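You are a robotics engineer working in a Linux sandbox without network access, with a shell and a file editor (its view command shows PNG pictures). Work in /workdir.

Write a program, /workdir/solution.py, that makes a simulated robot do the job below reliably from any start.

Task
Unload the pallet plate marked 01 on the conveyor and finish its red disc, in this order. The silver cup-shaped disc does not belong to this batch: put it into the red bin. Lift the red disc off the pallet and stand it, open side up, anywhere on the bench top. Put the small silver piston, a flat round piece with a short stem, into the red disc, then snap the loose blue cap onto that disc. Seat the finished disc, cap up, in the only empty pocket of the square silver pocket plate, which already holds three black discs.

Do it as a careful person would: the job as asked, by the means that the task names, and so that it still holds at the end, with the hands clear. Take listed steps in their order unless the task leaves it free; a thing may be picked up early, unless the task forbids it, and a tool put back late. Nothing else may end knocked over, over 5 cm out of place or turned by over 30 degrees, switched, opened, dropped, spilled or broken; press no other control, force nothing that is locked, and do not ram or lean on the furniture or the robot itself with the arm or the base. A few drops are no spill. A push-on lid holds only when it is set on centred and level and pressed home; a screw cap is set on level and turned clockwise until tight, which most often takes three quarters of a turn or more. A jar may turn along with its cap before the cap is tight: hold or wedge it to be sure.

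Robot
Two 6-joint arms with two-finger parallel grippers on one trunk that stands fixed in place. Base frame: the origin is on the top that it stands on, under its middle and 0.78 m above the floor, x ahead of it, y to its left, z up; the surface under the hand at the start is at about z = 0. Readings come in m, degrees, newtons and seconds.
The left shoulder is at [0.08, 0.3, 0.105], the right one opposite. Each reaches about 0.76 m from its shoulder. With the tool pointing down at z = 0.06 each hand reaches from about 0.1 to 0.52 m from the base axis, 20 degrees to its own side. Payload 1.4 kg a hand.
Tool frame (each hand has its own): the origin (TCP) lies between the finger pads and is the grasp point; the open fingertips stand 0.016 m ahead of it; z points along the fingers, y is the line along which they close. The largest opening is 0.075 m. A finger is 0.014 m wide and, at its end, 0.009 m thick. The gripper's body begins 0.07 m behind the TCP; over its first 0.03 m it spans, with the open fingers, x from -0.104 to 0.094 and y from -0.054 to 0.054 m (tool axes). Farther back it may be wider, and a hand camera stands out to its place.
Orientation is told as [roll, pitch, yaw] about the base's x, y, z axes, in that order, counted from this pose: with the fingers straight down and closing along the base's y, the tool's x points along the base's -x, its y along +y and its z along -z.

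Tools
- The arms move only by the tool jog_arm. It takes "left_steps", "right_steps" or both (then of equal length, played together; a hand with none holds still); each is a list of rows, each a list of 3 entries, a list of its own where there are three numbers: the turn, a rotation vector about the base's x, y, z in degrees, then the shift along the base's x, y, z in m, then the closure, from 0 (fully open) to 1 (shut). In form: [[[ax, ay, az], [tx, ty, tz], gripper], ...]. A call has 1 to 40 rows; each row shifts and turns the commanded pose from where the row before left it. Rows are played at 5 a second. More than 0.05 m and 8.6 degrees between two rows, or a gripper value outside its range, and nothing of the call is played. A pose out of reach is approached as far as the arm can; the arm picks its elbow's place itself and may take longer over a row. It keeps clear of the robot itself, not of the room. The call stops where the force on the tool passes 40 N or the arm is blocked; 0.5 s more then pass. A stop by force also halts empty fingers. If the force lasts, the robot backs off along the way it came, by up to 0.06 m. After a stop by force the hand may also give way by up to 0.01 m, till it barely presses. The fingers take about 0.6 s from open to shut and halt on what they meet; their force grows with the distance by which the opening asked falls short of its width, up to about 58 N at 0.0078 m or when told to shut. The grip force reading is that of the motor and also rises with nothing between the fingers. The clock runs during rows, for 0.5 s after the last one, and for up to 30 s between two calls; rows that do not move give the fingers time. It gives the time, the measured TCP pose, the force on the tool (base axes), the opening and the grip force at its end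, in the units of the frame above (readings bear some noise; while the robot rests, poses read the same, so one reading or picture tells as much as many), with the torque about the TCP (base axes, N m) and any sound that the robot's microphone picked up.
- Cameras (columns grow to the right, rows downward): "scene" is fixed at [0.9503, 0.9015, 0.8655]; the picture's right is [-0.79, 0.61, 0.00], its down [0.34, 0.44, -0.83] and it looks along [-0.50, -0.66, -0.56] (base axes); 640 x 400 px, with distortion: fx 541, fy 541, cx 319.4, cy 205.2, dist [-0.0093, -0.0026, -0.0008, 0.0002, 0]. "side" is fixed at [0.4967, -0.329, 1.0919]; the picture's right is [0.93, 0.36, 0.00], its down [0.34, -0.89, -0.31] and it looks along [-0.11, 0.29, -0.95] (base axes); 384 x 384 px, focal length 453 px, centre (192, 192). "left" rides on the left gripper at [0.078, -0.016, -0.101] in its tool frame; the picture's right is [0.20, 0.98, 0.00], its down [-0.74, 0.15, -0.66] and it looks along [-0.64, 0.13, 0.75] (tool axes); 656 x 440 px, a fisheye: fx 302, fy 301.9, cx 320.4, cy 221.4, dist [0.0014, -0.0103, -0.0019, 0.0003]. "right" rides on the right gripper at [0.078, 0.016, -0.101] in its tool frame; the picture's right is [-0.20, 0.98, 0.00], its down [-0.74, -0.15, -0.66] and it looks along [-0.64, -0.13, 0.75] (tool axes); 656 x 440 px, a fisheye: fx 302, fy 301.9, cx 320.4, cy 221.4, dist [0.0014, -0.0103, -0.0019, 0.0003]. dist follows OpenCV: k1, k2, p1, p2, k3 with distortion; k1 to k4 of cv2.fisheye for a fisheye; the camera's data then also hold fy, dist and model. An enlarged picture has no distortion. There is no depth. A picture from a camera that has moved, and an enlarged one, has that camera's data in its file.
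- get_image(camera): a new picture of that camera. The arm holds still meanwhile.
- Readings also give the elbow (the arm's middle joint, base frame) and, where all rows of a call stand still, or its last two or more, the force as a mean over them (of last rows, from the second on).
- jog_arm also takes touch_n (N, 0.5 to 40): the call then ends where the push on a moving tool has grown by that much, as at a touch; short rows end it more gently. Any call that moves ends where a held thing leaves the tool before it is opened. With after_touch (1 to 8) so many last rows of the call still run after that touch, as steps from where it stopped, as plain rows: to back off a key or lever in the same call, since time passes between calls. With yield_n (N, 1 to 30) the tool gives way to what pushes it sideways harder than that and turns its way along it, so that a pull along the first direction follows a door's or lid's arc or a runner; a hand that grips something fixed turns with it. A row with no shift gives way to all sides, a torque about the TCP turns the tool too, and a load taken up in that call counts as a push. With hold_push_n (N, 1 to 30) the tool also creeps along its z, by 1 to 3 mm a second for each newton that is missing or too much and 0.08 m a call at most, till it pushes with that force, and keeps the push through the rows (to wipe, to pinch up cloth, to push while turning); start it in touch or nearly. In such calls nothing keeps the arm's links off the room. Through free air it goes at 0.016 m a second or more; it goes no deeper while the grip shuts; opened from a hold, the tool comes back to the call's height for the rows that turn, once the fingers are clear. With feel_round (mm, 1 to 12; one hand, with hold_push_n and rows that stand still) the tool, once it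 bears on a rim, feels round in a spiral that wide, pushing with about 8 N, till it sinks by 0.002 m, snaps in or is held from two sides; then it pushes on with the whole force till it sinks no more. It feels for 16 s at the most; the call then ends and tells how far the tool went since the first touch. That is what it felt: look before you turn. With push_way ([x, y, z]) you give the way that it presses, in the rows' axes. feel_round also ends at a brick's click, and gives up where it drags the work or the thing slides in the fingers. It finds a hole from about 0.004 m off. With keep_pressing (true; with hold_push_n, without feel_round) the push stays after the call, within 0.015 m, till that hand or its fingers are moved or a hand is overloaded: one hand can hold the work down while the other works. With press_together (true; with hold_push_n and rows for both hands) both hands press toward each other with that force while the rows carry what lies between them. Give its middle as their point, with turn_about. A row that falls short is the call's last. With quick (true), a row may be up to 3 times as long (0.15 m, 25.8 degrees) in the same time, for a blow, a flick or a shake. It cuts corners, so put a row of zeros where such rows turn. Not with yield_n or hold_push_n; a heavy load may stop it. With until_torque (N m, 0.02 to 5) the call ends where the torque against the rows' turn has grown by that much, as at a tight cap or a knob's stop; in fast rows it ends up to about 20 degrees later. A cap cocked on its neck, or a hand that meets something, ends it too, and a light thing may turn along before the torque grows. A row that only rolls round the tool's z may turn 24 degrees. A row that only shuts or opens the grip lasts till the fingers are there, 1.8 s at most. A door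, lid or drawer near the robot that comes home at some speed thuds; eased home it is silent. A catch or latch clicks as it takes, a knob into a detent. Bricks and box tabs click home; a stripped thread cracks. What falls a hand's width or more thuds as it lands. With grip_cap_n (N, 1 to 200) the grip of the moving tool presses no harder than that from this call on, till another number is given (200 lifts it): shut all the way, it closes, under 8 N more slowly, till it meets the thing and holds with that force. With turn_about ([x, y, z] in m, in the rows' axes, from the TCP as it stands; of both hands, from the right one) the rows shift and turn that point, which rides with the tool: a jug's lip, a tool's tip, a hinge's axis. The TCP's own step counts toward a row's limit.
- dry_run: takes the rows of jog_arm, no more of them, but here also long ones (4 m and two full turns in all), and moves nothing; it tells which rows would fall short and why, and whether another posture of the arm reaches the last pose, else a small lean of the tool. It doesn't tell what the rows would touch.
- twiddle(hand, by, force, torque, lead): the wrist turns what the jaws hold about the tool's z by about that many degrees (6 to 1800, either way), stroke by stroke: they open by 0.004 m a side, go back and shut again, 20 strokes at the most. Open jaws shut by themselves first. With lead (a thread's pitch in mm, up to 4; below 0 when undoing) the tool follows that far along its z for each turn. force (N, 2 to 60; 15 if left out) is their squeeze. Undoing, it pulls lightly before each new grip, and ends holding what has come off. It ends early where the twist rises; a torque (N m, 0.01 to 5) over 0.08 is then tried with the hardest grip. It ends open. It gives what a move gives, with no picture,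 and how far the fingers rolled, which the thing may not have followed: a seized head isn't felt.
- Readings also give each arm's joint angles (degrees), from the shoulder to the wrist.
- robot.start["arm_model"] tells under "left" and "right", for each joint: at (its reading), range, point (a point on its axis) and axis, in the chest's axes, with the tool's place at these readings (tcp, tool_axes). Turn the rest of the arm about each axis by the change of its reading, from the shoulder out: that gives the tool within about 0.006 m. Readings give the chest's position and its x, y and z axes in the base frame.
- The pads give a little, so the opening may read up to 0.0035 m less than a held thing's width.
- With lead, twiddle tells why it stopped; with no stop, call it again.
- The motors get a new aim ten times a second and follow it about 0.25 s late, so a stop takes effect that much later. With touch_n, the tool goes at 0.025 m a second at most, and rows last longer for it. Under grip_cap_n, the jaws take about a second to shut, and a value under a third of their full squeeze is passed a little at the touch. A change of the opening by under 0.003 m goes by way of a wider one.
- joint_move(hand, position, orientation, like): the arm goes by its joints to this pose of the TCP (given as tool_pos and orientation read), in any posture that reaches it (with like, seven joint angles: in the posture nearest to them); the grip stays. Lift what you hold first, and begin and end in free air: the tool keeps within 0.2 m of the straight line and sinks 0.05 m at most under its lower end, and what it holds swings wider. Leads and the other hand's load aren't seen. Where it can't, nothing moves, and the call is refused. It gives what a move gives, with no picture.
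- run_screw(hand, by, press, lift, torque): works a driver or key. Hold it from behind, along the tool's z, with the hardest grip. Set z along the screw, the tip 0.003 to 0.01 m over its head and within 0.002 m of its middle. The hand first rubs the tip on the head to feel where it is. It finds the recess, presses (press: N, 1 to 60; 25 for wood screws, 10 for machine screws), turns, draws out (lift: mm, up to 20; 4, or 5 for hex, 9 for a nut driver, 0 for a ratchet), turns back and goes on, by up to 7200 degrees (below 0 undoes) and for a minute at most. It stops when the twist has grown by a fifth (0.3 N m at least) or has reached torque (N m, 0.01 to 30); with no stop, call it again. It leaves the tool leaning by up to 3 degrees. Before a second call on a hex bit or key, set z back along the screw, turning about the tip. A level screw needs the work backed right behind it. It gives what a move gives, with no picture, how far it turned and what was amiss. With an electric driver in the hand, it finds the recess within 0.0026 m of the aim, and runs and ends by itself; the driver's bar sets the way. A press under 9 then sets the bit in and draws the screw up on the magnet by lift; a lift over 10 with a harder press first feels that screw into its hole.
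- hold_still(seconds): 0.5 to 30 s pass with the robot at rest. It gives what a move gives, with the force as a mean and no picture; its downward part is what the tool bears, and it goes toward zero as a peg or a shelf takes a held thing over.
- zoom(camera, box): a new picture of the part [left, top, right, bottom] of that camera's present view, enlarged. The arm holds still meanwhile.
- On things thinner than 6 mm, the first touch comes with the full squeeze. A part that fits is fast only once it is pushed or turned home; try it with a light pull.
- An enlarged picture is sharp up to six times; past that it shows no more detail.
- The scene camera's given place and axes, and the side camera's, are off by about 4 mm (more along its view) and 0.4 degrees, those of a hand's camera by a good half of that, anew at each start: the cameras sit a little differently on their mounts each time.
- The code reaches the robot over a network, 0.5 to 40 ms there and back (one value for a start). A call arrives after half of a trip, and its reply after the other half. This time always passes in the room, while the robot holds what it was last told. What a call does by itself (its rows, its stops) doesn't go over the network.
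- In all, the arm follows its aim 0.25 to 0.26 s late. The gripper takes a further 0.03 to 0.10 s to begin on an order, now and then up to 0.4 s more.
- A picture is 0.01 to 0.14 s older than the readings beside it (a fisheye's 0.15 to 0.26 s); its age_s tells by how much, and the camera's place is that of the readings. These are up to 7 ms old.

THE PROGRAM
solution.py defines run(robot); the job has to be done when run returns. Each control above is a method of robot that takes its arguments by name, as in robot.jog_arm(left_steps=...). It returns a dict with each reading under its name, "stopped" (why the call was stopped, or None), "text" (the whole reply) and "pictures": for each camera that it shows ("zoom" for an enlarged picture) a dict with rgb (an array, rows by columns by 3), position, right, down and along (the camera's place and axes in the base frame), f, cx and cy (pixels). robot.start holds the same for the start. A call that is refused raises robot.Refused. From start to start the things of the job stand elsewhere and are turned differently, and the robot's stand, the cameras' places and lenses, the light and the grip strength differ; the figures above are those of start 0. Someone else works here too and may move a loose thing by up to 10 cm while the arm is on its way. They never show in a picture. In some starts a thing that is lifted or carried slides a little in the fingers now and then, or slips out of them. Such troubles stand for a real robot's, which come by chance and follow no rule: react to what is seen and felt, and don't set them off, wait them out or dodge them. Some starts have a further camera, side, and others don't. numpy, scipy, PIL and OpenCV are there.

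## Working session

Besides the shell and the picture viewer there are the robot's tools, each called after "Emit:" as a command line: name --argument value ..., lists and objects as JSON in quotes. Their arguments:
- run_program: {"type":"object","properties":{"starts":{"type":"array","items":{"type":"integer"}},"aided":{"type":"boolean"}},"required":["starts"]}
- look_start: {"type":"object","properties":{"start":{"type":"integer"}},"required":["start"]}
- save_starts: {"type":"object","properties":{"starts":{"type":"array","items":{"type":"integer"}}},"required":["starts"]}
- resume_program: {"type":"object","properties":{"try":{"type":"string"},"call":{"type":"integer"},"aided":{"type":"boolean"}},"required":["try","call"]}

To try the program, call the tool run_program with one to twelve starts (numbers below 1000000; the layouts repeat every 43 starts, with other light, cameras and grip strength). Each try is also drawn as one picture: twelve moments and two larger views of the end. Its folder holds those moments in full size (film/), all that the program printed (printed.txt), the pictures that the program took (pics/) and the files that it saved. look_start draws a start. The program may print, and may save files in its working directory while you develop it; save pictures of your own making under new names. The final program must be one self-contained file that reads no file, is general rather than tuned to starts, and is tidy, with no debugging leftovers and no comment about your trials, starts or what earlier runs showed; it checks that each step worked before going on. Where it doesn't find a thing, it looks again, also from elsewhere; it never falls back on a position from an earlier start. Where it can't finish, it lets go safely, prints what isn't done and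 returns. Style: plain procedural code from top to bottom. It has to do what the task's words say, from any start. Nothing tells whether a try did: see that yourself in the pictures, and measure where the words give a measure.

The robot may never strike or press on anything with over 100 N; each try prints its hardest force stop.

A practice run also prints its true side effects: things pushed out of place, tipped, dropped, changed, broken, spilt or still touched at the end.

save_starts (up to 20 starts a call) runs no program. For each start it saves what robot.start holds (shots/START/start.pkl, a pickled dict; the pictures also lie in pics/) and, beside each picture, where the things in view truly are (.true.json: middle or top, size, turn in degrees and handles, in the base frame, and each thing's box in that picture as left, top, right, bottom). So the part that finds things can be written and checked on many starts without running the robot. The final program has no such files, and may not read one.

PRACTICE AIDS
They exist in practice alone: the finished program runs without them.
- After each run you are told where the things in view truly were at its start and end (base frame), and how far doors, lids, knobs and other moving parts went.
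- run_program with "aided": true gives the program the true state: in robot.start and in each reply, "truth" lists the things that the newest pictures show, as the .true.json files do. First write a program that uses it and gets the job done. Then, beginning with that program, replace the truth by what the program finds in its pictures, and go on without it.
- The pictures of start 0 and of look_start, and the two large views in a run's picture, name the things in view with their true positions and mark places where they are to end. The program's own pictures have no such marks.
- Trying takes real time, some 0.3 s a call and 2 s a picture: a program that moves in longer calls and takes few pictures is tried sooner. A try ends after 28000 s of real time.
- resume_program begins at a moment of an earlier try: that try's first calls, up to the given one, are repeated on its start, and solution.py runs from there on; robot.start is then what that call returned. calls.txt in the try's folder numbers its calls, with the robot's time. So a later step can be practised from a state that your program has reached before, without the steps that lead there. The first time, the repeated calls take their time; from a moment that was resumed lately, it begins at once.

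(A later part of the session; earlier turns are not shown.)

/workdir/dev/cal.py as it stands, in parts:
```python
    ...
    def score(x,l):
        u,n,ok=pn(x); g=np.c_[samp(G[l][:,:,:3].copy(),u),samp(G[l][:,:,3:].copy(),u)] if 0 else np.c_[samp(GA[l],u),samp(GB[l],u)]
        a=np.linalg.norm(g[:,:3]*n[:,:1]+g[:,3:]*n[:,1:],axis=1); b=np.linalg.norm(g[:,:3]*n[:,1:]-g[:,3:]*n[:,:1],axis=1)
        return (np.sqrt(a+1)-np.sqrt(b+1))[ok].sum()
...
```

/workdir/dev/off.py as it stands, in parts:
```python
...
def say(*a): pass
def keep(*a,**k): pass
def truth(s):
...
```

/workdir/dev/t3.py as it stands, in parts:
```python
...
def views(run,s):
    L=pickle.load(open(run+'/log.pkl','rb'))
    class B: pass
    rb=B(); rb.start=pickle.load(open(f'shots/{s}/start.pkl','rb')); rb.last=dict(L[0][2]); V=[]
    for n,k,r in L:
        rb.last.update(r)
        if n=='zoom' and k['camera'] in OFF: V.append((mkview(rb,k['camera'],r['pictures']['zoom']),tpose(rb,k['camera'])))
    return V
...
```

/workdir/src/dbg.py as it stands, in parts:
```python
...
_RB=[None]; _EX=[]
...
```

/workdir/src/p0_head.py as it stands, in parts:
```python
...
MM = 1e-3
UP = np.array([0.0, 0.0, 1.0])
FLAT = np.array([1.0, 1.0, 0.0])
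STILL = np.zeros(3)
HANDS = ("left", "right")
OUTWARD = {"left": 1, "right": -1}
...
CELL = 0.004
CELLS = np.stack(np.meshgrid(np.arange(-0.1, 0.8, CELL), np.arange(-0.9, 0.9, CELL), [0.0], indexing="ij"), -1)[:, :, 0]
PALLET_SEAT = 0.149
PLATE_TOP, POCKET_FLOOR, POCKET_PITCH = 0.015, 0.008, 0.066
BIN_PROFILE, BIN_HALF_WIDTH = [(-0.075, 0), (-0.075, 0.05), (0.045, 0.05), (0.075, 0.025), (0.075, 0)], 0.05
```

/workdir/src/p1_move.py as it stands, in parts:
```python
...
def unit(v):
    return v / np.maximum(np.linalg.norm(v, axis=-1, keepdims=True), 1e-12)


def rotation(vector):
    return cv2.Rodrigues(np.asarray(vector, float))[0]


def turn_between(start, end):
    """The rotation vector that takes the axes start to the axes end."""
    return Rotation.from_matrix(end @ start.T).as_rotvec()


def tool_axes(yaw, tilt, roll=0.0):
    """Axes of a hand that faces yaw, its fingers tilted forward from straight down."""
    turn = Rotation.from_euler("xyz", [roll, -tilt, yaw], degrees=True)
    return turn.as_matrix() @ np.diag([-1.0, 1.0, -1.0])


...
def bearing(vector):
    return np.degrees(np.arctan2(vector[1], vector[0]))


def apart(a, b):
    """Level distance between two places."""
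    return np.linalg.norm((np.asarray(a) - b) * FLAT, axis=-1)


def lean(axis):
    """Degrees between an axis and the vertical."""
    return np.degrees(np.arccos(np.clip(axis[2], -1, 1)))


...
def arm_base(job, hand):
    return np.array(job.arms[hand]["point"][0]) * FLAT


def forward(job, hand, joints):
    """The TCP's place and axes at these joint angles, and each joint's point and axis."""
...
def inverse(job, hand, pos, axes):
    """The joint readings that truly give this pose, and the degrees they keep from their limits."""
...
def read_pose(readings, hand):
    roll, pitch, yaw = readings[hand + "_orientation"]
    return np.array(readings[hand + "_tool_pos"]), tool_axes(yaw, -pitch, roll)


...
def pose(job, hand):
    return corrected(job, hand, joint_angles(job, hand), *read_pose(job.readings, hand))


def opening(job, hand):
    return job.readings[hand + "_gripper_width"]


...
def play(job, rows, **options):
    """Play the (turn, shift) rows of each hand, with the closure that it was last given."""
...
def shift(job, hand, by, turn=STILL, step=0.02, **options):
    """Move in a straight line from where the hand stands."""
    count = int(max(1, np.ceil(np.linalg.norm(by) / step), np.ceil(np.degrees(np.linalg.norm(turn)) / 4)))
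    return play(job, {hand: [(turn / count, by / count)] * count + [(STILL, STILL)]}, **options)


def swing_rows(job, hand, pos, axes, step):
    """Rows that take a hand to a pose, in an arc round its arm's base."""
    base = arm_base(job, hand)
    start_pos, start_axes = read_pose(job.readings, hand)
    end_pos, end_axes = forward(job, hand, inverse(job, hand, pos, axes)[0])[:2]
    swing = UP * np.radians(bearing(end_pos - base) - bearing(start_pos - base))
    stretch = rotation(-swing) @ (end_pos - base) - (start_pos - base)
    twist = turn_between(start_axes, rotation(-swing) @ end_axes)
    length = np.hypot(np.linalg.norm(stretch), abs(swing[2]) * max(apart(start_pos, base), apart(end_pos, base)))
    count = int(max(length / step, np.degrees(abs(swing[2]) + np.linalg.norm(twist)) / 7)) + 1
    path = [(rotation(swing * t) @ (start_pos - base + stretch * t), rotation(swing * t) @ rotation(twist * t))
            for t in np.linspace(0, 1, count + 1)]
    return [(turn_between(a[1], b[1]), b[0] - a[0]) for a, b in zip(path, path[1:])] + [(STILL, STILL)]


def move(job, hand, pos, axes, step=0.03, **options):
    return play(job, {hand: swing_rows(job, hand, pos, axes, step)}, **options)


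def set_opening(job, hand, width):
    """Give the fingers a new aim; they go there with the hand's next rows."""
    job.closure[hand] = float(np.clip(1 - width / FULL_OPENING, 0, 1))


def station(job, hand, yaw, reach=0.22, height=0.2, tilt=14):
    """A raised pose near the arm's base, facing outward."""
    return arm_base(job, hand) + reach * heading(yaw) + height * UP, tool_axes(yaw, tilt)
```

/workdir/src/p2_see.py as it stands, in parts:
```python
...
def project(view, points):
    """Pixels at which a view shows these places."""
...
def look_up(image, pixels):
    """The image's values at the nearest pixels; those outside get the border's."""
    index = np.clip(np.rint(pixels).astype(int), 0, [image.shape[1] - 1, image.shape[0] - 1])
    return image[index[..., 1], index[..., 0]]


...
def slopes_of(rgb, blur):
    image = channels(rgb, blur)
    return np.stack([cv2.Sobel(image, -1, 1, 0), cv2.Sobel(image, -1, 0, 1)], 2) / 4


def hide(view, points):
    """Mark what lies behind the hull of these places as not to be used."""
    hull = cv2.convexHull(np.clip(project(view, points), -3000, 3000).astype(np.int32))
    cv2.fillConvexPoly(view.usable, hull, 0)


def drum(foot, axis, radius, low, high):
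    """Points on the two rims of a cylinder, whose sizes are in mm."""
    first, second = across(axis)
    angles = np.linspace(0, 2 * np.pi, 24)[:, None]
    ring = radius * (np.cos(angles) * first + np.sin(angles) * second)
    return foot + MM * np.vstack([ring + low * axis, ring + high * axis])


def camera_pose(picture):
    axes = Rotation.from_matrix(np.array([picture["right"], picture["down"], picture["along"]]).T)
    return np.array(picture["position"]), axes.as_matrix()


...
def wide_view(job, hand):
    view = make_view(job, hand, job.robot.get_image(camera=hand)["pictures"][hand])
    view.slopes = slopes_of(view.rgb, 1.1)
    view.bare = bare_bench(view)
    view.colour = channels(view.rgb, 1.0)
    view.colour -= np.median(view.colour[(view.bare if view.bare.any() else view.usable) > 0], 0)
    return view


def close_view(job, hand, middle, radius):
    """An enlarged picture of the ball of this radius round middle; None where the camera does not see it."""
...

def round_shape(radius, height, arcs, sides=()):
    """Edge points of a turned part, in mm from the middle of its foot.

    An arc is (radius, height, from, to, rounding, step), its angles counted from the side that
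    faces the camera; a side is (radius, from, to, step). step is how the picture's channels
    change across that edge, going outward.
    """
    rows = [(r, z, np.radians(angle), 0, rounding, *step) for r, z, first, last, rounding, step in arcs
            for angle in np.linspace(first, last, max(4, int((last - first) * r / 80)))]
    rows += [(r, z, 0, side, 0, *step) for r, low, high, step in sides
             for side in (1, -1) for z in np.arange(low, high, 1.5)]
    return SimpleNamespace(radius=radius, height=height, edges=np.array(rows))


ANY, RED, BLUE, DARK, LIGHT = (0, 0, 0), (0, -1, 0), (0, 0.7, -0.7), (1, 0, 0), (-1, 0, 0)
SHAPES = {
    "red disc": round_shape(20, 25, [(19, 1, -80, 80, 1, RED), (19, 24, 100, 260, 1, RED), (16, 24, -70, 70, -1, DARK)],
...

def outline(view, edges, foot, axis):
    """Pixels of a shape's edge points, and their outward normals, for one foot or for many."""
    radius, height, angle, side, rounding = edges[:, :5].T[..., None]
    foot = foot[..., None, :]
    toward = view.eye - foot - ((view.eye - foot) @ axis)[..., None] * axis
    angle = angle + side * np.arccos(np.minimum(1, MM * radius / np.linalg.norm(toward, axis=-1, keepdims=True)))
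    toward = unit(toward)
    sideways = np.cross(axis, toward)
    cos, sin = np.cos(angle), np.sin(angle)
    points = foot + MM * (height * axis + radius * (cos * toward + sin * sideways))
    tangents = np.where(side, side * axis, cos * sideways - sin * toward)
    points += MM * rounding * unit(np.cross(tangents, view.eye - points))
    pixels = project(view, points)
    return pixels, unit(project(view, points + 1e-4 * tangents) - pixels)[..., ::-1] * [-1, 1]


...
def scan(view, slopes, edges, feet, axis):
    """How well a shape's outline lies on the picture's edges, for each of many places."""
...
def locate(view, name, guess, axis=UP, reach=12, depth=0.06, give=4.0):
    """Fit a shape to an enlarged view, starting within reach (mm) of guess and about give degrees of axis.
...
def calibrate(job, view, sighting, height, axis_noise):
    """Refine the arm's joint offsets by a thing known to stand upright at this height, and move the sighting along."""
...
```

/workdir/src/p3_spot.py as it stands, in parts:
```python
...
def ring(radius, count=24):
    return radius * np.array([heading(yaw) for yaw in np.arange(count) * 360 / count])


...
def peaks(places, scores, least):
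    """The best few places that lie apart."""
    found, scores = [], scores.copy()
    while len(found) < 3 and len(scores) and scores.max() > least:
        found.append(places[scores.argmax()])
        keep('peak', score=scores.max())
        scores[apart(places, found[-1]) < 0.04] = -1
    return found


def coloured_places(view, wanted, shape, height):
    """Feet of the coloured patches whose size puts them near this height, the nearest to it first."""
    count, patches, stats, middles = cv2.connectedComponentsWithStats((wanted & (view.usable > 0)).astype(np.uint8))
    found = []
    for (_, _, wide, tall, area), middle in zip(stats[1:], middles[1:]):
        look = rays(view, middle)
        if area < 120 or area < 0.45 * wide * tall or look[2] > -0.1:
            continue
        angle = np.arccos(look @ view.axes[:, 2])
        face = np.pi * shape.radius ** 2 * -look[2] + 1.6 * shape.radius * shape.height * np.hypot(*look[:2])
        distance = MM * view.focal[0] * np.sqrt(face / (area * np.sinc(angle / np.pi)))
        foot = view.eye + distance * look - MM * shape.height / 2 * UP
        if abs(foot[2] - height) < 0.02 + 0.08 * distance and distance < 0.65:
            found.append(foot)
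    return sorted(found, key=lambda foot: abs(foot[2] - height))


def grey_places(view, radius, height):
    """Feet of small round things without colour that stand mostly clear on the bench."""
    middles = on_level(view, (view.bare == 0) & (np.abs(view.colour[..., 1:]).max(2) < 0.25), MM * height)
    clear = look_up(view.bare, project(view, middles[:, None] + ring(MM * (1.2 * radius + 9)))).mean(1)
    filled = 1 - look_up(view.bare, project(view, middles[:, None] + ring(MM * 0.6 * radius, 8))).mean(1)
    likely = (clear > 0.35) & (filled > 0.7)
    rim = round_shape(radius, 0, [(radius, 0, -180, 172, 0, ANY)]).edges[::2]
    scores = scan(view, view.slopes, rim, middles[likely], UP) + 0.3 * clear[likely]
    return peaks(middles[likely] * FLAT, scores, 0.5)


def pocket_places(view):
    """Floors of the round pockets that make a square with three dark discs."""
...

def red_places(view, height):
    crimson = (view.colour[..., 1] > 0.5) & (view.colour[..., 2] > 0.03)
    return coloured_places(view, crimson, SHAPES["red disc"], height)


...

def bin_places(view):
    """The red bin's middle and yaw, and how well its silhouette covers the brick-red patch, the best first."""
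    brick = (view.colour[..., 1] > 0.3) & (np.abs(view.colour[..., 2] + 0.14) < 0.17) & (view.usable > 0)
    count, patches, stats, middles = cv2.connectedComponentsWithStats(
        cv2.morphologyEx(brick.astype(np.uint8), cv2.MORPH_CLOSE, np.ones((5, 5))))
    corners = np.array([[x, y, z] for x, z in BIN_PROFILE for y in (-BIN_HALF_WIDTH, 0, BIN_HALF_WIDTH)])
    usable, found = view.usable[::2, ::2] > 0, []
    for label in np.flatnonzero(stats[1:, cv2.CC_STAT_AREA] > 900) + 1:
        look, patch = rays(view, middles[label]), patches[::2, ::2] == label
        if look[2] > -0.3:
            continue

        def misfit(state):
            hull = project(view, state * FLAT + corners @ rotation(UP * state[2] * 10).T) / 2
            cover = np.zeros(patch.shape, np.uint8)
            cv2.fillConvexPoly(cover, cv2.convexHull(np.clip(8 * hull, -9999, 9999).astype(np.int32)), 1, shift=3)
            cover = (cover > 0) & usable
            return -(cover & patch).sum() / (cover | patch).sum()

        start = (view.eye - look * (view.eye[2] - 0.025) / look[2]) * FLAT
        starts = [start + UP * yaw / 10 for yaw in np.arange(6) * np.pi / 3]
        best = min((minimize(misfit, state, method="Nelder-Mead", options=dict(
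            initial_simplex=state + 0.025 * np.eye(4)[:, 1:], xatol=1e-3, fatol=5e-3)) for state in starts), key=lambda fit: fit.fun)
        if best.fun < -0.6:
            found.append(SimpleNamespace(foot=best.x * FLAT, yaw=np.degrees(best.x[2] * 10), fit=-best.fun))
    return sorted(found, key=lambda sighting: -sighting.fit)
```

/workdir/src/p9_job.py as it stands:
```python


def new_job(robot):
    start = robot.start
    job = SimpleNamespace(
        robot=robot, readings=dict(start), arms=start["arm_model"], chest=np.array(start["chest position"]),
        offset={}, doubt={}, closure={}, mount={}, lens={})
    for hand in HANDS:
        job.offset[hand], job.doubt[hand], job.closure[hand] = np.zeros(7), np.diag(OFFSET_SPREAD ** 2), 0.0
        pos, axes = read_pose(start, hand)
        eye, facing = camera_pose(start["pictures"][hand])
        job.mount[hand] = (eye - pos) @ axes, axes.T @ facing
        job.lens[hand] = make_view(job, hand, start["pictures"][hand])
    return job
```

```bash
cd /workdir/src; sed -i 's/(0.045, 0.05), (0.075, 0.025)/(0, 0.05), (0.075, 0.025)/' p0_head.py
cat >> p0_head.py <<'E'
SEAT_PITCH = 0.126
PISTON_DEPTH, CAP_DEPTH = 0.005, 0.021

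GRIP_POINT = np.array([0.0, 0.0, 0.011])
# Cuts through a finger: z, front x, thickness (mm).
FINGER_CUTS = [(16, -6, 9), (4, -17, 10), (-12, -31, 11), (-24, -41, 15), (-36, -52, 20), (-48, -70, 25), (-58, -106, 30)]
# The rest of the hand, camera and wrist: x, z, half width (mm).
BODY_CUTS = [(-106, -68, 52), (-106, -92, 52), (-50, -68, 52), (10, -68, 52), (10, -92, 52), (-100, -110, 30),
             (-73, -150, 30), (-130, -170, 30), (45, -100, 25), (77, -110, 34), (92, -94, 34), (104, -110, 34)]
# The pallet and the conveyor, from the middle of the pallet's near seats: (ahead, left, up) from and to.
CONVEYOR_BOXES = [((-0.028, -0.09, 0.135), (0.09, 0.09, 0.154)), ((-0.012, -0.14, 0.085), (0.09, 1.0, 0.145))]
LOW_CLUTTER, TALL_CLUTTER = 0.055, 0.09
HOVER = 0.105

# How each part is taken: its width, the opening to come in with, the fingertips' height over its foot,
# the height of what they feel for first (if anything), and the grip force.
DISC_GRIP = SimpleNamespace(width=0.04, opening=0.062, tips=0.011, feel=None, force=25)
PISTON_GRIP = SimpleNamespace(width=0.0074, opening=0.02, tips=0.0075, feel=0.006, force=25)
CAP_GRIP = SimpleNamespace(width=0.04, opening=0.056, tips=0.002, feel=0.0, force=15)
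E
python - <<'E'
s=open('p2_see.py').read()
a=s.index('SHAPES = {'); b=s.index('def outline')
s=s[:a]+'''RED_FOOT, RED_WALL = (19, 1, -80, 80, 1, RED), (19.95, 3, 23, RED)
RED_TOP = [(19, 24, 100, 260, 1, RED), (16, 24, -70, 70, -1, DARK)]
SILVER_TOP = [(19, 24, 95, 265, 1, ANY), (16, 24, -70, 70, -1, ANY)]
SHAPES = {
    "red disc": round_shape(20, 25, 0, [RED_FOOT] + RED_TOP, [RED_WALL]),
    "red disc on the pallet": round_shape(20, 25, PALLET_SEAT, RED_TOP, [(19.95, 7, 23, RED)]),
    "finished disc": round_shape(20, 29, 0, [RED_FOOT, (19, 28, 100, 260, 1, BLUE), (19.95, 25.1, -70, 70, 0, BLUE)], [RED_WALL]),
    "silver disc": round_shape(20, 25, 0, [(19, 1, -80, 80, 1, ANY)] + SILVER_TOP, [(19.95, 3, 23, ANY)]),
    "silver disc on the pallet": round_shape(20, 25, PALLET_SEAT, SILVER_TOP + [(22, 4, -80, 80, 0, ANY)], [(19.95, 7, 23, ANY)]),
    "cap": round_shape(20, 8, 0, [(19.95, 4.2, -80, 80, 0, BLUE), (19, 7, 100, 260, 1, BLUE)]),
    "piston": round_shape(15, 16, 0, [(13.75, 3.1, -90, 90, 1, DARK), (14.45, 3.8, -70, 70, 0, LIGHT),
                                      (13.45, 5.1, 110, 250, 1, ANY)], [(3.7, 8, 15, ANY)]),
    "pocket": round_shape(22, 7, POCKET_FLOOR, [(22, 7, -180, 176, 0, ANY)]),
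}


'''+s[b:]
s=s.replace("def round_shape(radius, height, arcs, sides=()):","def round_shape(radius, height, level, arcs, sides=()):").replace("in mm from the middle of its foot.","in mm from the middle of its foot, which stands at level (m).").replace("height=height, edges","height=height, level=level, edges")
s=s.replace('''    view.slopes = slopes_of(view.rgb, 1.1)
''','''    if job.held and job.held.hand == hand:
        hide_held(job, view)
    view.slopes = slopes_of(view.rgb, 1.1)
''').replace('''> 0], 0)
    return view
''','''> 0], 0)
    job.views.append(view)
    return view
''')
s=s.replace('''def camera_pose(''','''def hide_held(job, view):
    held, shape = job.held, SHAPES[job.held.name]
    foot, axis = view.tool_pos + view.tool_axes @ held.foot, view.tool_axes @ held.axis
    hide(view, drum(foot, axis, shape.radius + 1, 0, 8 if held.name == "piston" else shape.height))


def camera_pose(''')
open('p2_see.py','w').write(s)
s=open('p3_spot.py').read()
s=s.replace("round_shape(radius, 0, [","round_shape(radius, 0, 0, [")
s=s.replace("found.append(places[scores.argmax()])\n        keep('peak', score=scores.max())\n        scores[apart(places, found[-1]) < 0.04] = -1","found.append((scores.max(), places[scores.argmax()]))\n        scores[apart(places, found[-1][1]) < 0.04] = -1").replace('"""The best few places that lie apart."""','"""The best few places that lie apart, each after its score."""')
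s=s.replace("found.append(foot)\n    return sorted(found, key=lambda foot: abs(foot[2] - height))","found.append((1 - abs(foot[2] - height) / 0.05, foot))\n    return found").replace('"""Feet of the coloured patches whose size puts them near this height, the nearest to it first."""','"""Feet of the coloured patches whose size puts them near this height."""')
a=s.index('def red_places'); b=s.index('def bin_places')
s=s[:a]+s[b:]
s=s.replace('''found.append(SimpleNamespace(foot=best.x * FLAT, yaw=np.degrees(best.x[2] * 10), fit=-best.fun))
    return sorted(found, key=lambda sighting: -sighting.fit)''','''found.append((-best.fun, best.x * FLAT))
    return found''').replace('''"""The red bin's middle and yaw, and how well its silhouette covers the brick-red patch, the best first."""''','''"""Middles of the bin's floor that make its silhouette cover a brick-red patch."""''')
s+='''

def silver_places(view, red):
    """Feet of grey cups that stand one seat's pitch from the red disc on its pallet."""
    feet = red + np.vstack([ring(SEAT_PITCH + more, 400) for more in (-0.002, 0, 0.002)])
    return peaks(feet, scan(view, view.slopes, SHAPES["silver disc on the pallet"].edges, feet, UP), 0.1)


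def places(job, view, name):
    """Where a wide view seems to show the thing, as (score, foot), the likeliest first."""
    shape = SHAPES.get(name)
    if name == "bin":
        found = bin_places(view)
    elif name == "pocket":
        found = pocket_places(view)
    elif name == "piston":
        found = grey_places(view, 14.5, 3)
    elif name == "silver disc":
        found = grey_places(view, 22, 12)
    elif name == "silver disc on the pallet":
        found = silver_places(view, job.places["red disc on the pallet"])
    elif name == "cap":
        found = coloured_places(view, view.colour[..., 2] - view.colour[..., 1] > 0.3, shape, 0)
    else:
        wanted = (view.colour[..., 1] > 0.5) & (view.colour[..., 2] > 0.03)
        if name == "finished disc":
            blue = cv2.dilate((view.colour[..., 2] - view.colour[..., 1] > 0.3).astype(np.uint8), np.ones((3, 3))) > 0
            wanted = ndimage.binary_propagation(wanted, mask=wanted | blue)
        found = coloured_places(view, wanted, shape, shape.level)
    return sorted(found, key=lambda entry: -entry[0])
'''
open('p3_spot.py','w').write(s)
E
cat > p4_plan.py <<'E'


# ---------------------------------------------------------------- planning

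def hand_points(width):
    """Points on the outside of a hand that is open this wide, in its tool frame; those of the fingers come first."""
    half = width / MM / 2
    points = [(x, side * (half + y), z) for z, front, thick in FINGER_CUTS for side in (1, -1)
              for x, y in ((7, thick), (7, 0), ((front + 7) / 2, thick), (front, 4))]
    points += [(x, side * (max(wide, half + 31) if wide > 50 else wide), z) for x, z, wide in BODY_CUTS for side in (-1, 0, 1)]
    return MM * np.array(points)


def room_map(job, cleared=()):
    """For each cell of the bench, its distance from what is not known to be bare; cleared lists (place, radius) to leave out."""
    bare = np.zeros(CELLS.shape[:2], bool)
    for view in job.views:
        pixels, slant = project(view, CELLS), apart(CELLS, view.eye) / view.eye[2]
        bare[(look_up(view.usable, pixels) > 0) & (slant < 1)] = False
        bare |= (look_up(view.bare, pixels) > 0) & (slant < 2.2)
    for place, radius in cleared:
        bare |= apart(CELLS, place) < radius
    return CELL * (ndimage.distance_transform_edt(bare) - ndimage.distance_transform_edt(~bare))


def room_at(room, points):
    return look_up(room, (points - CELLS[0, 0])[..., 1::-1] / CELL)


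def headroom(job, points):
    """Least distance of these points from the conveyor, the pallet, the arms' columns and the mast."""
    least = apart(points, STILL).min() - 0.05
    for hand in HANDS:
        least = min(least, np.maximum(apart(points, arm_base(job, hand)) - 0.055, points[:, 2] - 0.15).min())
    if job.pallet:
        local = (points - job.pallet.origin) @ job.pallet.axes
        for low, high in CONVEYOR_BOXES:
            beyond = np.maximum(low - local, local - high)
            least = min(least, (np.linalg.norm(beyond.clip(0), axis=1) + beyond.max(1).clip(None, 0)).min())
    return least


def tcp_over(foot, axes, tips):
    """The TCP that puts the grip point on the upright through foot, the lowest fingertip corner so high over it."""
    lowest = 0.016 * axes[2, 2] - 0.007 * abs(axes[2, 0])
    return foot - axes @ GRIP_POINT * FLAT + (tips - lowest) * UP


def facing(axes):
    """The level direction in which a hand faces."""
    return unit(np.cross(axes[:, 1], UP))


def hover_over(foot, axes):
    """Where a hand waits, and from where its camera sees the place well, before it goes in."""
    if foot[2] > HOVER:
        return tcp_over(foot, axes, 0.045) - 0.06 * facing(axes)
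    back = 0.002 * max(0, lean(-axes[:, 2]) - 25)
    return tcp_over(foot, axes, 0) * FLAT - back * facing(axes) + HOVER * UP


def risk(job, room, foot, axes, grip):
    """How near a hand that holds a thing at foot comes to anything else: 0 when well clear, 1 at a touch."""
    def nearness(distance):
        return max(0, 1 - distance / 0.015) ** 2

    outside = hand_points(grip.opening) @ axes.T
    pos = tcp_over(foot, axes, grip.tips)
    points = pos + outside
    aside, height = room_at(room, points), points[:, 2]
    fixed = [hover_over(foot, axes)] if foot[2] > HOVER else [pos, pos + 0.02 * UP, pos + 0.04 * UP, hover_over(foot, axes)]
    return (nearness(np.maximum(aside, height - LOW_CLUTTER).min()) + nearness(height[8 * len(FINGER_CUTS):].min())
            + 0.1 * nearness(np.maximum(aside, height - TALL_CLUTTER).min())
            + nearness(headroom(job, np.vstack([at + outside for at in fixed]))))


def best_stance(job, room, hand, foot, tilt, grip, barred):
    """The cheapest way for a hand at this tilt to face a place, as (cost, axes); None where it cannot get there."""
    arm = foot - arm_base(job, hand)
    options = []
    for twist in range(-105, 106, 15):
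        axes = tool_axes(bearing(arm) + twist, tilt)
        if not any(hand == who and apart(foot, where) < 0.005 and np.allclose(axes, how, atol=0.05) for who, where, how in barred):
            options.append((risk(job, room, foot, axes, grip) + 0.003 * abs(twist) + 0.2 * apart(arm, STILL), axes))
    for cost, axes in sorted(options, key=lambda option: option[0])[:8]:
        if all(inverse(job, hand, pos, axes)[1] > 2 for pos in (tcp_over(foot, axes, grip.tips + 0.02), hover_over(foot, axes))):
            return cost, axes
    return None


def within_reach(job, hand, pos, axes):
    """Ask the robot whether the hand gets to this pose without meeting the robot's own body."""
    rows = [[np.degrees(turn).tolist(), by.tolist(), 0.0] for turn, by in swing_rows(job, hand, pos, axes, 0.1)]
    return "body" not in job.robot.dry_run(**{hand + "_steps": rows[:40]})["text"]


def choose(job, hands, stops, grip, tilts=range(5, 56, 5)):
    """The hand, and its axes at each (foot, radius) of stops, that carry a thing upright through them at the least risk."""
    room, barred = room_map(job, stops), []
    for _ in range(8):
        plans = []
        for hand in hands:
            for tilt in tilts:
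                stances = [best_stance(job, room, hand, foot, tilt, grip, barred) for foot, _ in stops]
                if all(stances):
                    plans.append(SimpleNamespace(hand=hand, tilt=tilt, axes=[axes for _, axes in stances],
                                                 cost=sum(cost for cost, _ in stances) + 0.006 * abs(tilt - 15)))
        if not plans:
            return None
        plan = min(plans, key=lambda plan: plan.cost)
        blocked = [(plan.hand, foot, axes) for (foot, _), axes in zip(stops, plan.axes)
                   if not within_reach(job, plan.hand, tcp_over(foot, axes, grip.tips), axes)]
        say('plan', plan.hand, plan.tilt, [round(bearing(facing(a)) - bearing(f - arm_base(job, plan.hand))) for a, (f, _) in zip(plan.axes, stops)], plan.cost, 'BLOCKED' if blocked else '')
        if not blocked:
            return plan
        barred += blocked
    return None


def work_spot(job, hand, tilt):
    """A free place on the bench between the arms, and how the hand that brings the disc faces it."""
    room = room_map(job)
    spots = CELLS[(np.abs(CELLS[..., 0] - 0.3) < 0.11) & (np.abs(CELLS[..., 1]) < 0.25)][::7]
    costs = 12 * (0.085 - room_at(room, spots)).clip(0) + 2 * apart(spots, [0.28, 0, 0])
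    options = []
    for _ in range(12):
        spot, cost = spots[costs.argmin()], costs.min()
        costs[apart(spots, spot) < 0.03] = np.inf
        stance = best_stance(job, room, hand, spot, tilt, DISC_GRIP, [])
        if stance and room_at(room, spot) > 0.04:
            options.append((cost + stance[0], spot, stance[1]))
    return min(options, key=lambda option: option[0])[1:] if options else (None, None)
E
python - <<'E'
s=open('p1_move.py').read()
s=s.replace('''def swing_rows(job, hand, pos, axes, step):
    """Rows that take a hand to a pose, in an arc round its arm's base."""
    base = arm_base(job, hand)
    start_pos, start_axes = read_pose(job.readings, hand)
    end_pos, end_axes = forward(job, hand, inverse(job, hand, pos, axes)[0])[:2]
''','''def as_read(job, hand, pos, axes):
    """What the readings will be when the hand truly is at this pose."""
    return forward(job, hand, inverse(job, hand, pos, axes)[0])[:2]


def swing_rows(job, hand, pos, axes, step, start=None):
    """Rows that take a hand to a pose, in an arc round its arm's base."""
    base = arm_base(job, hand)
    start_pos, start_axes = as_read(job, hand, *start) if start else read_pose(job.readings, hand)
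    end_pos, end_axes = as_read(job, hand, pos, axes)
''')
s=s.replace("for a, b in zip(path, path[1:])] + [(STILL, STILL)]","for a, b in zip(path, path[1:])]")
s=s.replace("swing_rows(job, hand, pos, axes, step)}, **options)\n",'''swing_rows(job, hand, pos, axes, step) + [(STILL, STILL)]}, **options)


def settle(job, hand, pos, axes, tolerance=0.001):
    """Move to a pose and work off what the soft joints leave over."""
    move(job, hand, pos, axes, step=0.01)
    for _ in range(5):
        at, facing = pose(job, hand)
        if np.linalg.norm((pos - at) * [1, 1, 0.5]) < tolerance:
            break
        shift(job, hand, 0.65 * (pos - at), 0.5 * turn_between(facing, axes))


def lower(job, hand, by, force=4, step=0.001):
    """Go straight down until the hand touches something; tells whether it did."""
    pos, axes = pose(job, hand)
    return bool(move(job, hand, pos - by * UP, axes, step=step, touch_n=force)["stopped"])


def raise_by(job, hand, by, step=0.006):
    pos, axes = pose(job, hand)
    move(job, hand, pos + by * UP, axes, step=step)
''')
s+='''

def squeeze(job, hand, width, **options):
    """Open or shut the fingers where they are."""
    set_opening(job, hand, width)
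    play(job, {hand: [(STILL, STILL)] * 5}, **options)


def drawn_in(job, hand, pos, axes):
    """A pose near this one from which the arm can swing round clear of everything."""
    base = arm_base(job, hand)
    return base + (pos - base) * FLAT * min(1, 0.28 / apart(pos, base)) + np.clip(pos[2], 0.12, 0.24) * UP, axes


def route_rows(job, hand, pos, axes):
    """Rows from where a hand hovers to a raised pose; a long way leads past the arm's base."""
    here = pose(job, hand)
    route = [(pos, axes)]
    if apart(here[0], pos) > 0.16:
        route = [drawn_in(job, hand, *here), drawn_in(job, hand, pos, axes)] + route
    return sum((swing_rows(job, hand, *end, 0.03, start) for start, end in zip([None] + route, route)), []) + [(STILL, STILL)]


def parking(job, hand):
    return station(job, hand, 40 * OUTWARD[hand])


def park(job, hand):
    if np.linalg.norm(pose(job, hand)[0] - parking(job, hand)[0]) > 0.04:
        play(job, {hand: route_rows(job, hand, *parking(job, hand))})


def travel(job, hand, pos, axes):
    """Take a hand to a raised pose, with the other one out of its way."""
    park(job, "left" if hand == "right" else "right")
    play(job, {hand: route_rows(job, hand, pos, axes)})
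    if np.linalg.norm(pose(job, hand)[0] - pos) > 0.006:
        move(job, hand, pos, axes)
'''
open('p1_move.py','w').write(s)
s=open('p9_job.py').read()
s=s.replace("mount={}, lens={})","mount={}, lens={}, views=[], places={}, held=None, pallet=None)")
open('p9_job.py','w').write(s)
E
cat > p5_find.py <<'E'


# ------------------------------------------------------------------ finding

def survey(job, turns):
    """Sweep both hand cameras over the bench, turned by each (left, right) pair of bearings."""
    for hand in HANDS:
        set_opening(job, hand, 0)
    for bearings in turns:
        play(job, {hand: route_rows(job, hand, *station(job, hand, yaw)) for hand, yaw in zip(HANDS, bearings)})
        for hand in HANDS:
            wide_view(job, hand)


def guesses(job, name):
    """Places to look for a thing: where it was last, then what the wide views show, then what a new survey shows."""
    tried, first = [], 0
    if name in job.places:
        yield job.places[name]
    for turns in (None, SECOND_SURVEY, FIRST_SURVEY):
        if turns:
            first = len(job.views)
            survey(job, turns)
        seen = [entry for view in job.views[first:][-10:] for entry in places(job, view, name)]
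        seen = [(score + 0.1 * sum(other for other, at in seen if apart(at, place) < 0.04), place) for score, place in seen
                if not is_other_thing(job, name, place)]
        fresh = 0
        for _, place in sorted(seen, key=lambda entry: -entry[0]):
            if fresh < 3 and all(apart(place, at) > 0.05 for at in tried):
                tried.append(place)
                fresh += 1
                yield place * FLAT + level_of(name) * UP
        tried = []


def level_of(name):
    return SHAPES[name].level if name in SHAPES else 0.0


def is_other_thing(job, name, place):
    """Whether a grey patch is the pocket plate, or lies too far out, rather than being the piston."""
    return name == "piston" and "pocket" in job.places and apart(place, job.places["pocket"]) < 0.03


def measure(job, hand, name, guess, reach=12, depth=0.06):
    """The foot of a thing that stands upright near guess, from an enlarged picture; None where it does not."""
    shape = SHAPES[name]
    view = close_view(job, hand, guess + MM * shape.height / 2 * UP, MM * (shape.radius + reach + 12))
    return view and measure_in(job, view, name, guess, reach, depth)


def measure_in(job, view, name, guess, reach=12, depth=0.06):
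    shape = SHAPES[name]
    if job.held and job.held.hand == view.hand:
        hide_held(job, view)
    sighting = locate(view, name, guess, reach=reach, depth=depth)
    height = view.eye[2] - (view.eye - sighting.foot) @ sighting.axis
    show(view, name, sighting, guess)
    if sighting.fit < 0.72 or lean(sighting.axis) > 8 or abs(height - shape.level) > 0.016:
        return None
    calibrate(job, view, sighting, shape.level, 2.0 if name in ("piston", "pocket") else 0.7)
    job.places[name] = sighting.foot
    say('     ->', sighting.foot, 'offset', job.offset[view.hand].round(1).tolist())
    return sighting.foot


def sight(job, hand, name, guess, axes):
    """Hover over guess, take a fresh look round, and measure the thing if it is anywhere near."""
    if guess[2] > HOVER:
        yaw = bearing(guess - arm_base(job, hand))
        travel(job, hand, *station(job, hand, yaw, min(0.44, apart(guess, arm_base(job, hand)) - 0.1), 0.29, 43))
    else:
        travel(job, hand, hover_over(guess, axes), axes)
    view = wide_view(job, hand)
    if name == "silver disc on the pallet" and not sight_in(job, view, "red disc on the pallet", job.places["red disc on the pallet"]):
        return None
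    return job.places[name] if sight_in(job, view, name, guess) else None


def sight_in(job, view, name, guess):
    seen = [(score - 2 * apart(place, guess), (place - view.eye) @ view.axes) for score, place in places(job, view, name)
            if apart(place, guess) < 0.16]
    say('sight', view.hand, name, guess, [(round(float(s), 2), (1e3 * (view.eye + view.axes @ p)).round().tolist()) for s, p in seen])
    for _, seen_at in sorted(seen, key=lambda entry: -entry[0])[:2]:
        place = view.eye + view.axes @ seen_at
        if name == "bin":
            job.places[name] = place
            return True
        if measure(job, view.hand, name, place, reach=8, depth=0.12) is not None:
            return True
    return False


def find(job, name, grip, hands=HANDS, onward=(), tilts=range(5, 56, 5)):
    """Find and measure a thing with the hand that suits it best; returns that hand's plan, or None."""
    radius = CLEARED.get(name, 0.03)
    for guess in guesses(job, name):
        plan = choose(job, hands, [(guess, radius + 0.015), *onward], grip, tilts)
        foot = plan and sight(job, plan.hand, name, guess, plan.axes[0])
        if foot is not None:
            hand = plan.hand
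            plan = choose(job, hands, [(foot, radius), *onward], grip, tilts, favourite=hand)
            if plan and (plan.hand == hand or sight(job, plan.hand, name, foot, plan.axes[0]) is not None):
                return plan
    return None


def find_pallet(job):
    """Measure both discs on the pallet; they also tell where the pallet and the conveyor are in the way."""
    plan = find(job, "red disc on the pallet", DISC_GRIP)
    if not plan:
        return False
    view = job.views[-1]
    for _, guess in places(job, view, "silver disc on the pallet"):
        if measure(job, plan.hand, "silver disc on the pallet", guess, reach=6, depth=0.03) is not None:
            red, silver = job.places["red disc on the pallet"], job.places["silver disc on the pallet"]
            left = unit((red - silver) * FLAT) * np.sign(red[1] - silver[1])
            job.pallet = SimpleNamespace(origin=(red + silver) / 2 * FLAT, axes=np.c_[np.cross(left, UP), left, UP])
            return True
    return False
E
sed -i 's/def choose(job, hands, stops, grip, tilts=range(5, 56, 5)):/def choose(job, hands, stops, grip, tilts=range(5, 56, 5), favourite=None):/; s/plan = min(plans, key=lambda plan: plan.cost)/plan = min(plans, key=lambda plan: plan.cost - 0.3 * (plan.hand == favourite))/' p4_plan.py
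cat >> p0_head.py <<'E'

# Round a thing's own place, so much of what the pictures show as not bare is no obstacle.
CLEARED = {"piston": 0.021, "cap": 0.028, "bin": 0.06, "pocket": 0.06, "red disc": 0.045, "finished disc": 0.045, "silver disc": 0.045}
FIRST_SURVEY = [(-55, -30), (-10, 25)]
SECOND_SURVEY = [(25, 60), (-35, -5), (-75, -65)]
E
cat > p6_hand.py <<'E'


# ----------------------------------------------------------------- handling

def holding(job):
    """Whether the thing that was taken is still between the fingers."""
    if job.held and abs(opening(job, job.held.hand) - job.held.grip.width + 0.0012) > 0.0035:
        say('LOST', job.held.name, opening(job, job.held.hand))
        job.held = None
    return job.held is not None


def held_pose(job):
    pos, axes = pose(job, job.held.hand)
    return pos + axes @ job.held.foot, axes @ job.held.axis


def take(job, plan, name, grip):
    """Pick up a thing that was just measured, and hover with it; tells whether it is in the hand."""
    hand, axes, foot = plan.hand, plan.axes[0], job.places[name]
    top = MM * SHAPES[name].height
    set_opening(job, hand, grip.opening)
    travel(job, hand, hover_over(foot, axes), axes)
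    if foot[2] > HOVER:
        closer = measure(job, hand, name, foot, reach=6, depth=0.03)
        foot = foot if closer is None else closer
        settle(job, hand, tcp_over(foot, axes, grip.tips), axes, 0.002)
    else:
        move(job, hand, tcp_over(foot, axes, top + 0.014), axes, step=0.015)
        foot = measure(job, hand, name, foot)
        if foot is None:
            return False
        settle(job, hand, tcp_over(foot, axes, top + 0.004), axes)
        if grip.feel is None:
            lower(job, hand, top + 0.004 - grip.tips, force=8, step=0.004)
        elif lower(job, hand, top + 0.011 - grip.feel):
            pos = pose(job, hand)[0]
            say('touch at', pos - tcp_over(foot, axes, grip.feel))
            foot = foot * FLAT + (pos - tcp_over(STILL, axes, grip.feel))[2] * UP
            settle(job, hand, tcp_over(foot, axes, grip.tips), axes, 0.0006)
    squeeze(job, hand, 0, grip_cap_n=grip.force)
    pos, facing_now = pose(job, hand)
    job.held = SimpleNamespace(name=name.replace(" on the pallet", ""), hand=hand, grip=grip, tilt=plan.tilt,
                               foot=(foot - pos) @ facing_now * [1, 0, 1], axis=UP @ facing_now)
    say('gripped', name, opening(job, hand), job.held.foot)
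    if not holding(job):
        return False
    raise_by(job, hand, 0.015 if foot[2] > HOVER else 0.03)
    move(job, hand, hover_over(foot, axes), axes, step=0.015)
    return holding(job)


def measure_held(job, view, least=0.75):
    """Update how the thing sits in the fingers, if the view shows it clearly."""
    held = job.held
    guess = view.tool_pos + view.tool_axes @ held.foot
    sighting = locate(view, held.name, guess, view.tool_axes @ held.axis, reach=6, depth=0.03, give=3)
    show(view, 'held ' + held.name, sighting, guess, held.name)
    if sighting.fit > least:
        held.foot, held.axis = (sighting.foot - view.tool_pos) @ view.tool_axes, sighting.axis @ view.tool_axes
    return sighting.fit > least


def carry_to(job, foot, axis=UP, tolerance=0.001):
    """Bring the held thing's foot to this place, with its axis as given."""
    axes = pose(job, job.held.hand)[1]
    now = axes @ job.held.axis
    axes = rotation(unit(np.cross(now, axis)) * np.arccos(min(1, now @ axis))) @ axes
    settle(job, job.held.hand, foot - axes @ job.held.foot, axes, tolerance)


def line_up(job, seat, gap, tolerance, looks=3):
    """Centre the held thing, level, with its foot gap over the foot of seat; tells whether seat is still there."""
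    for _ in range(looks):
        carry_to(job, job.places[seat] + gap * UP, tolerance=tolerance)
        if not holding(job):
            return False
        view = close_view(job, job.held.hand, job.places[seat] + (gap / 2 + 0.006) * UP, 0.032 + gap / 2)
        measure_held(job, view, 0.75 if gap > 0.035 else 0.85)
        if measure_in(job, view, seat, job.places[seat]) is None:
            return False
        foot, axis = view.tool_pos + view.tool_axes @ job.held.foot, view.tool_axes @ job.held.axis
        say('line up', foot - job.places[seat], 'lean', lean(axis))
        if apart(foot, job.places[seat]) < tolerance and lean(axis) < 2:
            break
    return True


def bring(job, seat, axes, gap):
    """Carry the held thing to its seat, which may have been moved meanwhile, and hold it gap over it."""
    hand = job.held.hand
    travel(job, hand, hover_over(job.places[seat], axes), axes)
    if holding(job) and line_up(job, seat, gap, 0.002, looks=1):
        return True
    if not holding(job):
        return False
    back_out(job, hand)
    plan = find(job, seat, job.held.grip, [hand], tilts=[job.held.tilt])
    if not plan:
        return False
    travel(job, hand, hover_over(job.places[seat], plan.axes[0]), plan.axes[0])
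    return holding(job) and line_up(job, seat, gap, 0.002, looks=1)


def press(job, hand, force, **options):
    """Push straight down with this force."""
    return play(job, {hand: [(STILL, STILL)] * 10}, hold_push_n=force, push_way=[0, 0, -1], **options)


def release(job, gap=0.006):
    """Open the fingers by gap a side and draw them straight up, clear of the thing."""
    hand, grip = job.held.hand, job.held.grip
    job.held = None
    squeeze(job, hand, grip.width + 2 * gap)
    raise_by(job, hand, 0.035)


def back_out(job, hand):
    """Go up from the bench to the height at which the hands travel."""
    pos, axes = pose(job, hand)
    if pos[2] < HOVER - 0.01:
        move(job, hand, hover_over(pos * FLAT, axes), axes, step=0.015)
E
cat > p7_steps.py <<'E'


# -------------------------------------------------------------------- steps

def discard_silver_disc(job):
    """Put the silver disc into the red bin."""
    if not job.pallet and not find_pallet(job):
        return False
    job.places["bin"] = next(guesses(job, "bin"), None)
    if job.places["bin"] is None:
        del job.places["bin"]
        return False
    hands = [hand for hand in HANDS if apart(job.places["bin"], arm_base(job, hand)) < 0.58] or HANDS
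    name = "silver disc on the pallet"
    plan = choose(job, hands, [(job.places[name], 0.03)], DISC_GRIP)
    if not plan or plan.hand != job.views[-1].hand and sight(job, plan.hand, name, job.places[name], None) is None:
        return False
    if not take(job, plan, name, DISC_GRIP):
        return False
    hand = plan.hand
    plan = find(job, "bin", DISC_GRIP, [hand], tilts=range(plan.tilt - 20, plan.tilt + 1, 5))
    if not plan or not holding(job):
        return False
    axes, middle = plan.axes[0], job.places["bin"]
    travel(job, hand, hover_over(middle, axes), axes)
    move(job, hand, tcp_over(middle, axes, 0.07), axes, step=0.015)
    lower(job, hand, 0.046, force=6, step=0.004)
    release(job, 0.004)
    back_out(job, hand)
    return True


def stand_red_disc(job):
    """Lift the red disc off the pallet and stand it on a free place of the bench."""
    name = "red disc on the pallet"
    plan = find(job, name, DISC_GRIP)
    if not plan or not take(job, plan, name, DISC_GRIP):
        return False
    hand = plan.hand
    spot, axes = work_spot(job, hand, plan.tilt)
    say('spot', spot)
    if spot is None:
        return False
    travel(job, hand, hover_over(spot, axes), axes)
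    wide_view(job, hand)
    spot, axes = work_spot(job, hand, plan.tilt)
    say('spot', spot)
    travel(job, hand, hover_over(spot, axes), axes)
    if not holding(job):
        return False
    measure_held(job, close_view(job, hand, held_pose(job)[0] + 0.012 * UP, 0.04))
    carry_to(job, spot + 0.012 * UP, tolerance=0.003)
    touched = lower(job, hand, 0.022)
    say('set down', touched, held_pose(job)[0])
    release(job)
    standing = measure(job, hand, "red disc", spot) is not None
    back_out(job, hand)
    return standing


def sunk(job):
    """How far the held part's foot is below the red disc's rim."""
    return job.places["red disc"][2] + 0.025 - held_pose(job)[0][2]


def feel_piston_in(job):
    hand = job.held.hand
    if line_up(job, "red disc", 0.027, 0.0004):
        press(job, hand, 4, feel_round=2.5)


def tip_piston_in(job):
    hand = job.held.hand
    ahead = facing(pose(job, hand)[1])
    rim = job.places["red disc"] + 0.025 * UP
    tipped = np.radians(20)
    axis = np.cos(tipped) * UP - np.sin(tipped) * ahead
    reach = 0.0145 * (np.cos(tipped) * ahead + np.sin(tipped) * UP)
    carry_to(job, rim - 0.008 * ahead + 0.004 * UP + reach, axis)
    carry_to(job, rim - 0.011 * ahead - 0.002 * UP + reach, axis)
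    shift(job, hand, -0.008 * ahead, step=0.001)
    edge = held_pose(job)[0] - reach - pose(job, hand)[0]
    shift(job, hand, -0.002 * ahead - 0.004 * UP, tipped * np.cross(UP, ahead), step=0.0005, turn_about=edge.tolist(), touch_n=6)
    lower(job, hand, 0.006)


def insert_piston(job):
    """Put the piston into the red disc."""
    disc = job.places["red disc"]
    plan = find(job, "piston", PISTON_GRIP, onward=[(disc + 0.02 * UP, 0.06)])
    if not plan or not take(job, plan, "piston", PISTON_GRIP):
        return False
    hand = plan.hand
    if not bring(job, "red disc", plan.axes[1], 0.055):
        return False
    for way_in in (feel_piston_in, tip_piston_in) * 3:
        way_in(job)
        if not holding(job):
            return False
        say(way_in.__name__, 'sunk', sunk(job) * 1e3)
        tru('piston', 'disc')
        if sunk(job) > 0.004:
            break
        raise_by(job, hand, 0.004, step=0.002)
        if not line_up(job, "red disc", 0.055, 0.002, looks=1):
            return False
    release(job, 0.002)
    ok = measure(job, hand, "red disc", job.places["red disc"]) is not None
    tru('piston', 'disc')
    back_out(job, hand)
    return ok


def snap_cap(job):
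    """Snap the loose cap onto the red disc."""
    disc = job.places["red disc"]
    plan = find(job, "cap", CAP_GRIP, onward=[(disc + CAP_DEPTH * UP, 0.06)])
    if not plan or not take(job, plan, "cap", CAP_GRIP):
        return False
    hand = plan.hand
    if not bring(job, "red disc", plan.axes[1], 0.055):
        return False
    for force in (5, 10, 15, 20):
        if not line_up(job, "red disc", 0.028, 0.0005):
            return False
        heard = lower(job, hand, 0.012)
        reply = press(job, hand, force, feel_round=2.5)
        say('cap sunk', sunk(job) * 1e3)
        if "snap" in reply["text"]:
            break
        raise_by(job, hand, 0.006, step=0.002)
    release(job)
    ok = measure(job, hand, "finished disc", job.places["red disc"]) is not None
    tru('piston', 'disc', 'cap')
    back_out(job, hand)
    return ok


def seat_disc(job):
    """Seat the finished disc in the empty pocket."""
    if not find(job, "pocket", DISC_GRIP):
        return False
    plan = find(job, "finished disc", DISC_GRIP, onward=[(job.places["pocket"], CLEARED["pocket"])])
    if not plan or not take(job, plan, "finished disc", DISC_GRIP):
        return False
    hand = plan.hand
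    if not bring(job, "pocket", plan.axes[1], 0.036):
        return False
    carry_to(job, job.places["pocket"] + 0.011 * UP, tolerance=0.0006)
    lower(job, hand, 0.018)
    say('in pocket', held_pose(job)[0] - job.places["pocket"])
    if held_pose(job)[0][2] > job.places["pocket"][2] + 0.0035:
        press(job, hand, 4, feel_round=5)
        say('in pocket', held_pose(job)[0] - job.places["pocket"])
    release(job, 0.004)
    view = close_view(job, hand, job.places["pocket"] + 0.015 * UP, 0.045)
    show(view, 'cap', locate(view, "cap", job.places["pocket"] + CAP_DEPTH * UP), job.places["pocket"])
    tru('piston', 'disc', 'cap')
    back_out(job, hand)
    return True
E
cat >> p9_job.py <<'E'


def run(robot):
    job = new_job(robot)
    survey(job, FIRST_SURVEY)
    for step in (discard_silver_disc, stand_red_disc, insert_piston, snap_cap, seat_disc):
        say('=====', step.__name__)
        if not step(job):
            print("Not done:", step.__doc__)
            break
E
cat >> dbg.py <<'E'
def _near(name,foot):
    key={'finished':'disc','red':'disc','silver':'disc','pocket':'silver plate second pocket'}.get(name.split()[0],name); best=None
    L=_RB[0].truth.get(key,[]); L=[t for c,t in L if c==L[-1][0]]
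    for t in L:
        p=np.array(t.get('centre',t.get('top')))*1.0
        if 'foot_top_z' in t: p[2]=t['foot_top_z'][0]
        if best is None or np.linalg.norm(p-foot)<np.linalg.norm(best[0]-foot): best=(p,t.get('tilt'))
    return best
def show(view,tag,s,guess,name=None):
    name=name or tag; b=_near(name,s.foot)
    say('   fit',view.hand[0],tag,s.fit,s.foot,'ax',np.degrees(s.axis[:2]).round(1).tolist(),'d',s.foot-guess,*(['err',np.round((s.foot-b[0])*1e3).astype(int).tolist(),b[1]] if b else []))
    keep('fit',name=name,label=tag,fit=s.fit,px=outline(view,SHAPES[name].edges,s.foot,s.axis)[0],guess=(guess-view.eye)@view.axes,foot=(s.foot-view.eye)@view.axes,axis=s.axis@view.axes,up=UP@view.axes,usable=np.packbits(view.usable))
def tru(*names):
    r=_RB[0].L[-1][2].get('truth') or []
    say('   TRUE',[(t['name'],t['centre'],t['tilt']) for t in r if t['name'] in names and t['centre'][2]<.1 and not(t['name']=='disc' and t['size'][2]<.024)])
E
cat >> ../dev/off.py <<'E'
def show(*a,**k): pass
def tru(*a): pass
E
cat > ../build.sh <<'E'
cd /workdir; cat src/p?_*.py $1 src/dbg.py > solution.py; python -c "import ast;ast.parse(open('solution.py').read())"; python -m pyflakes solution.py 2>/dev/null | grep -v redefinition
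E
sh ../build.sh; wc ../solution.py
```

```text
 1275  7528 59790 ../solution.py
```

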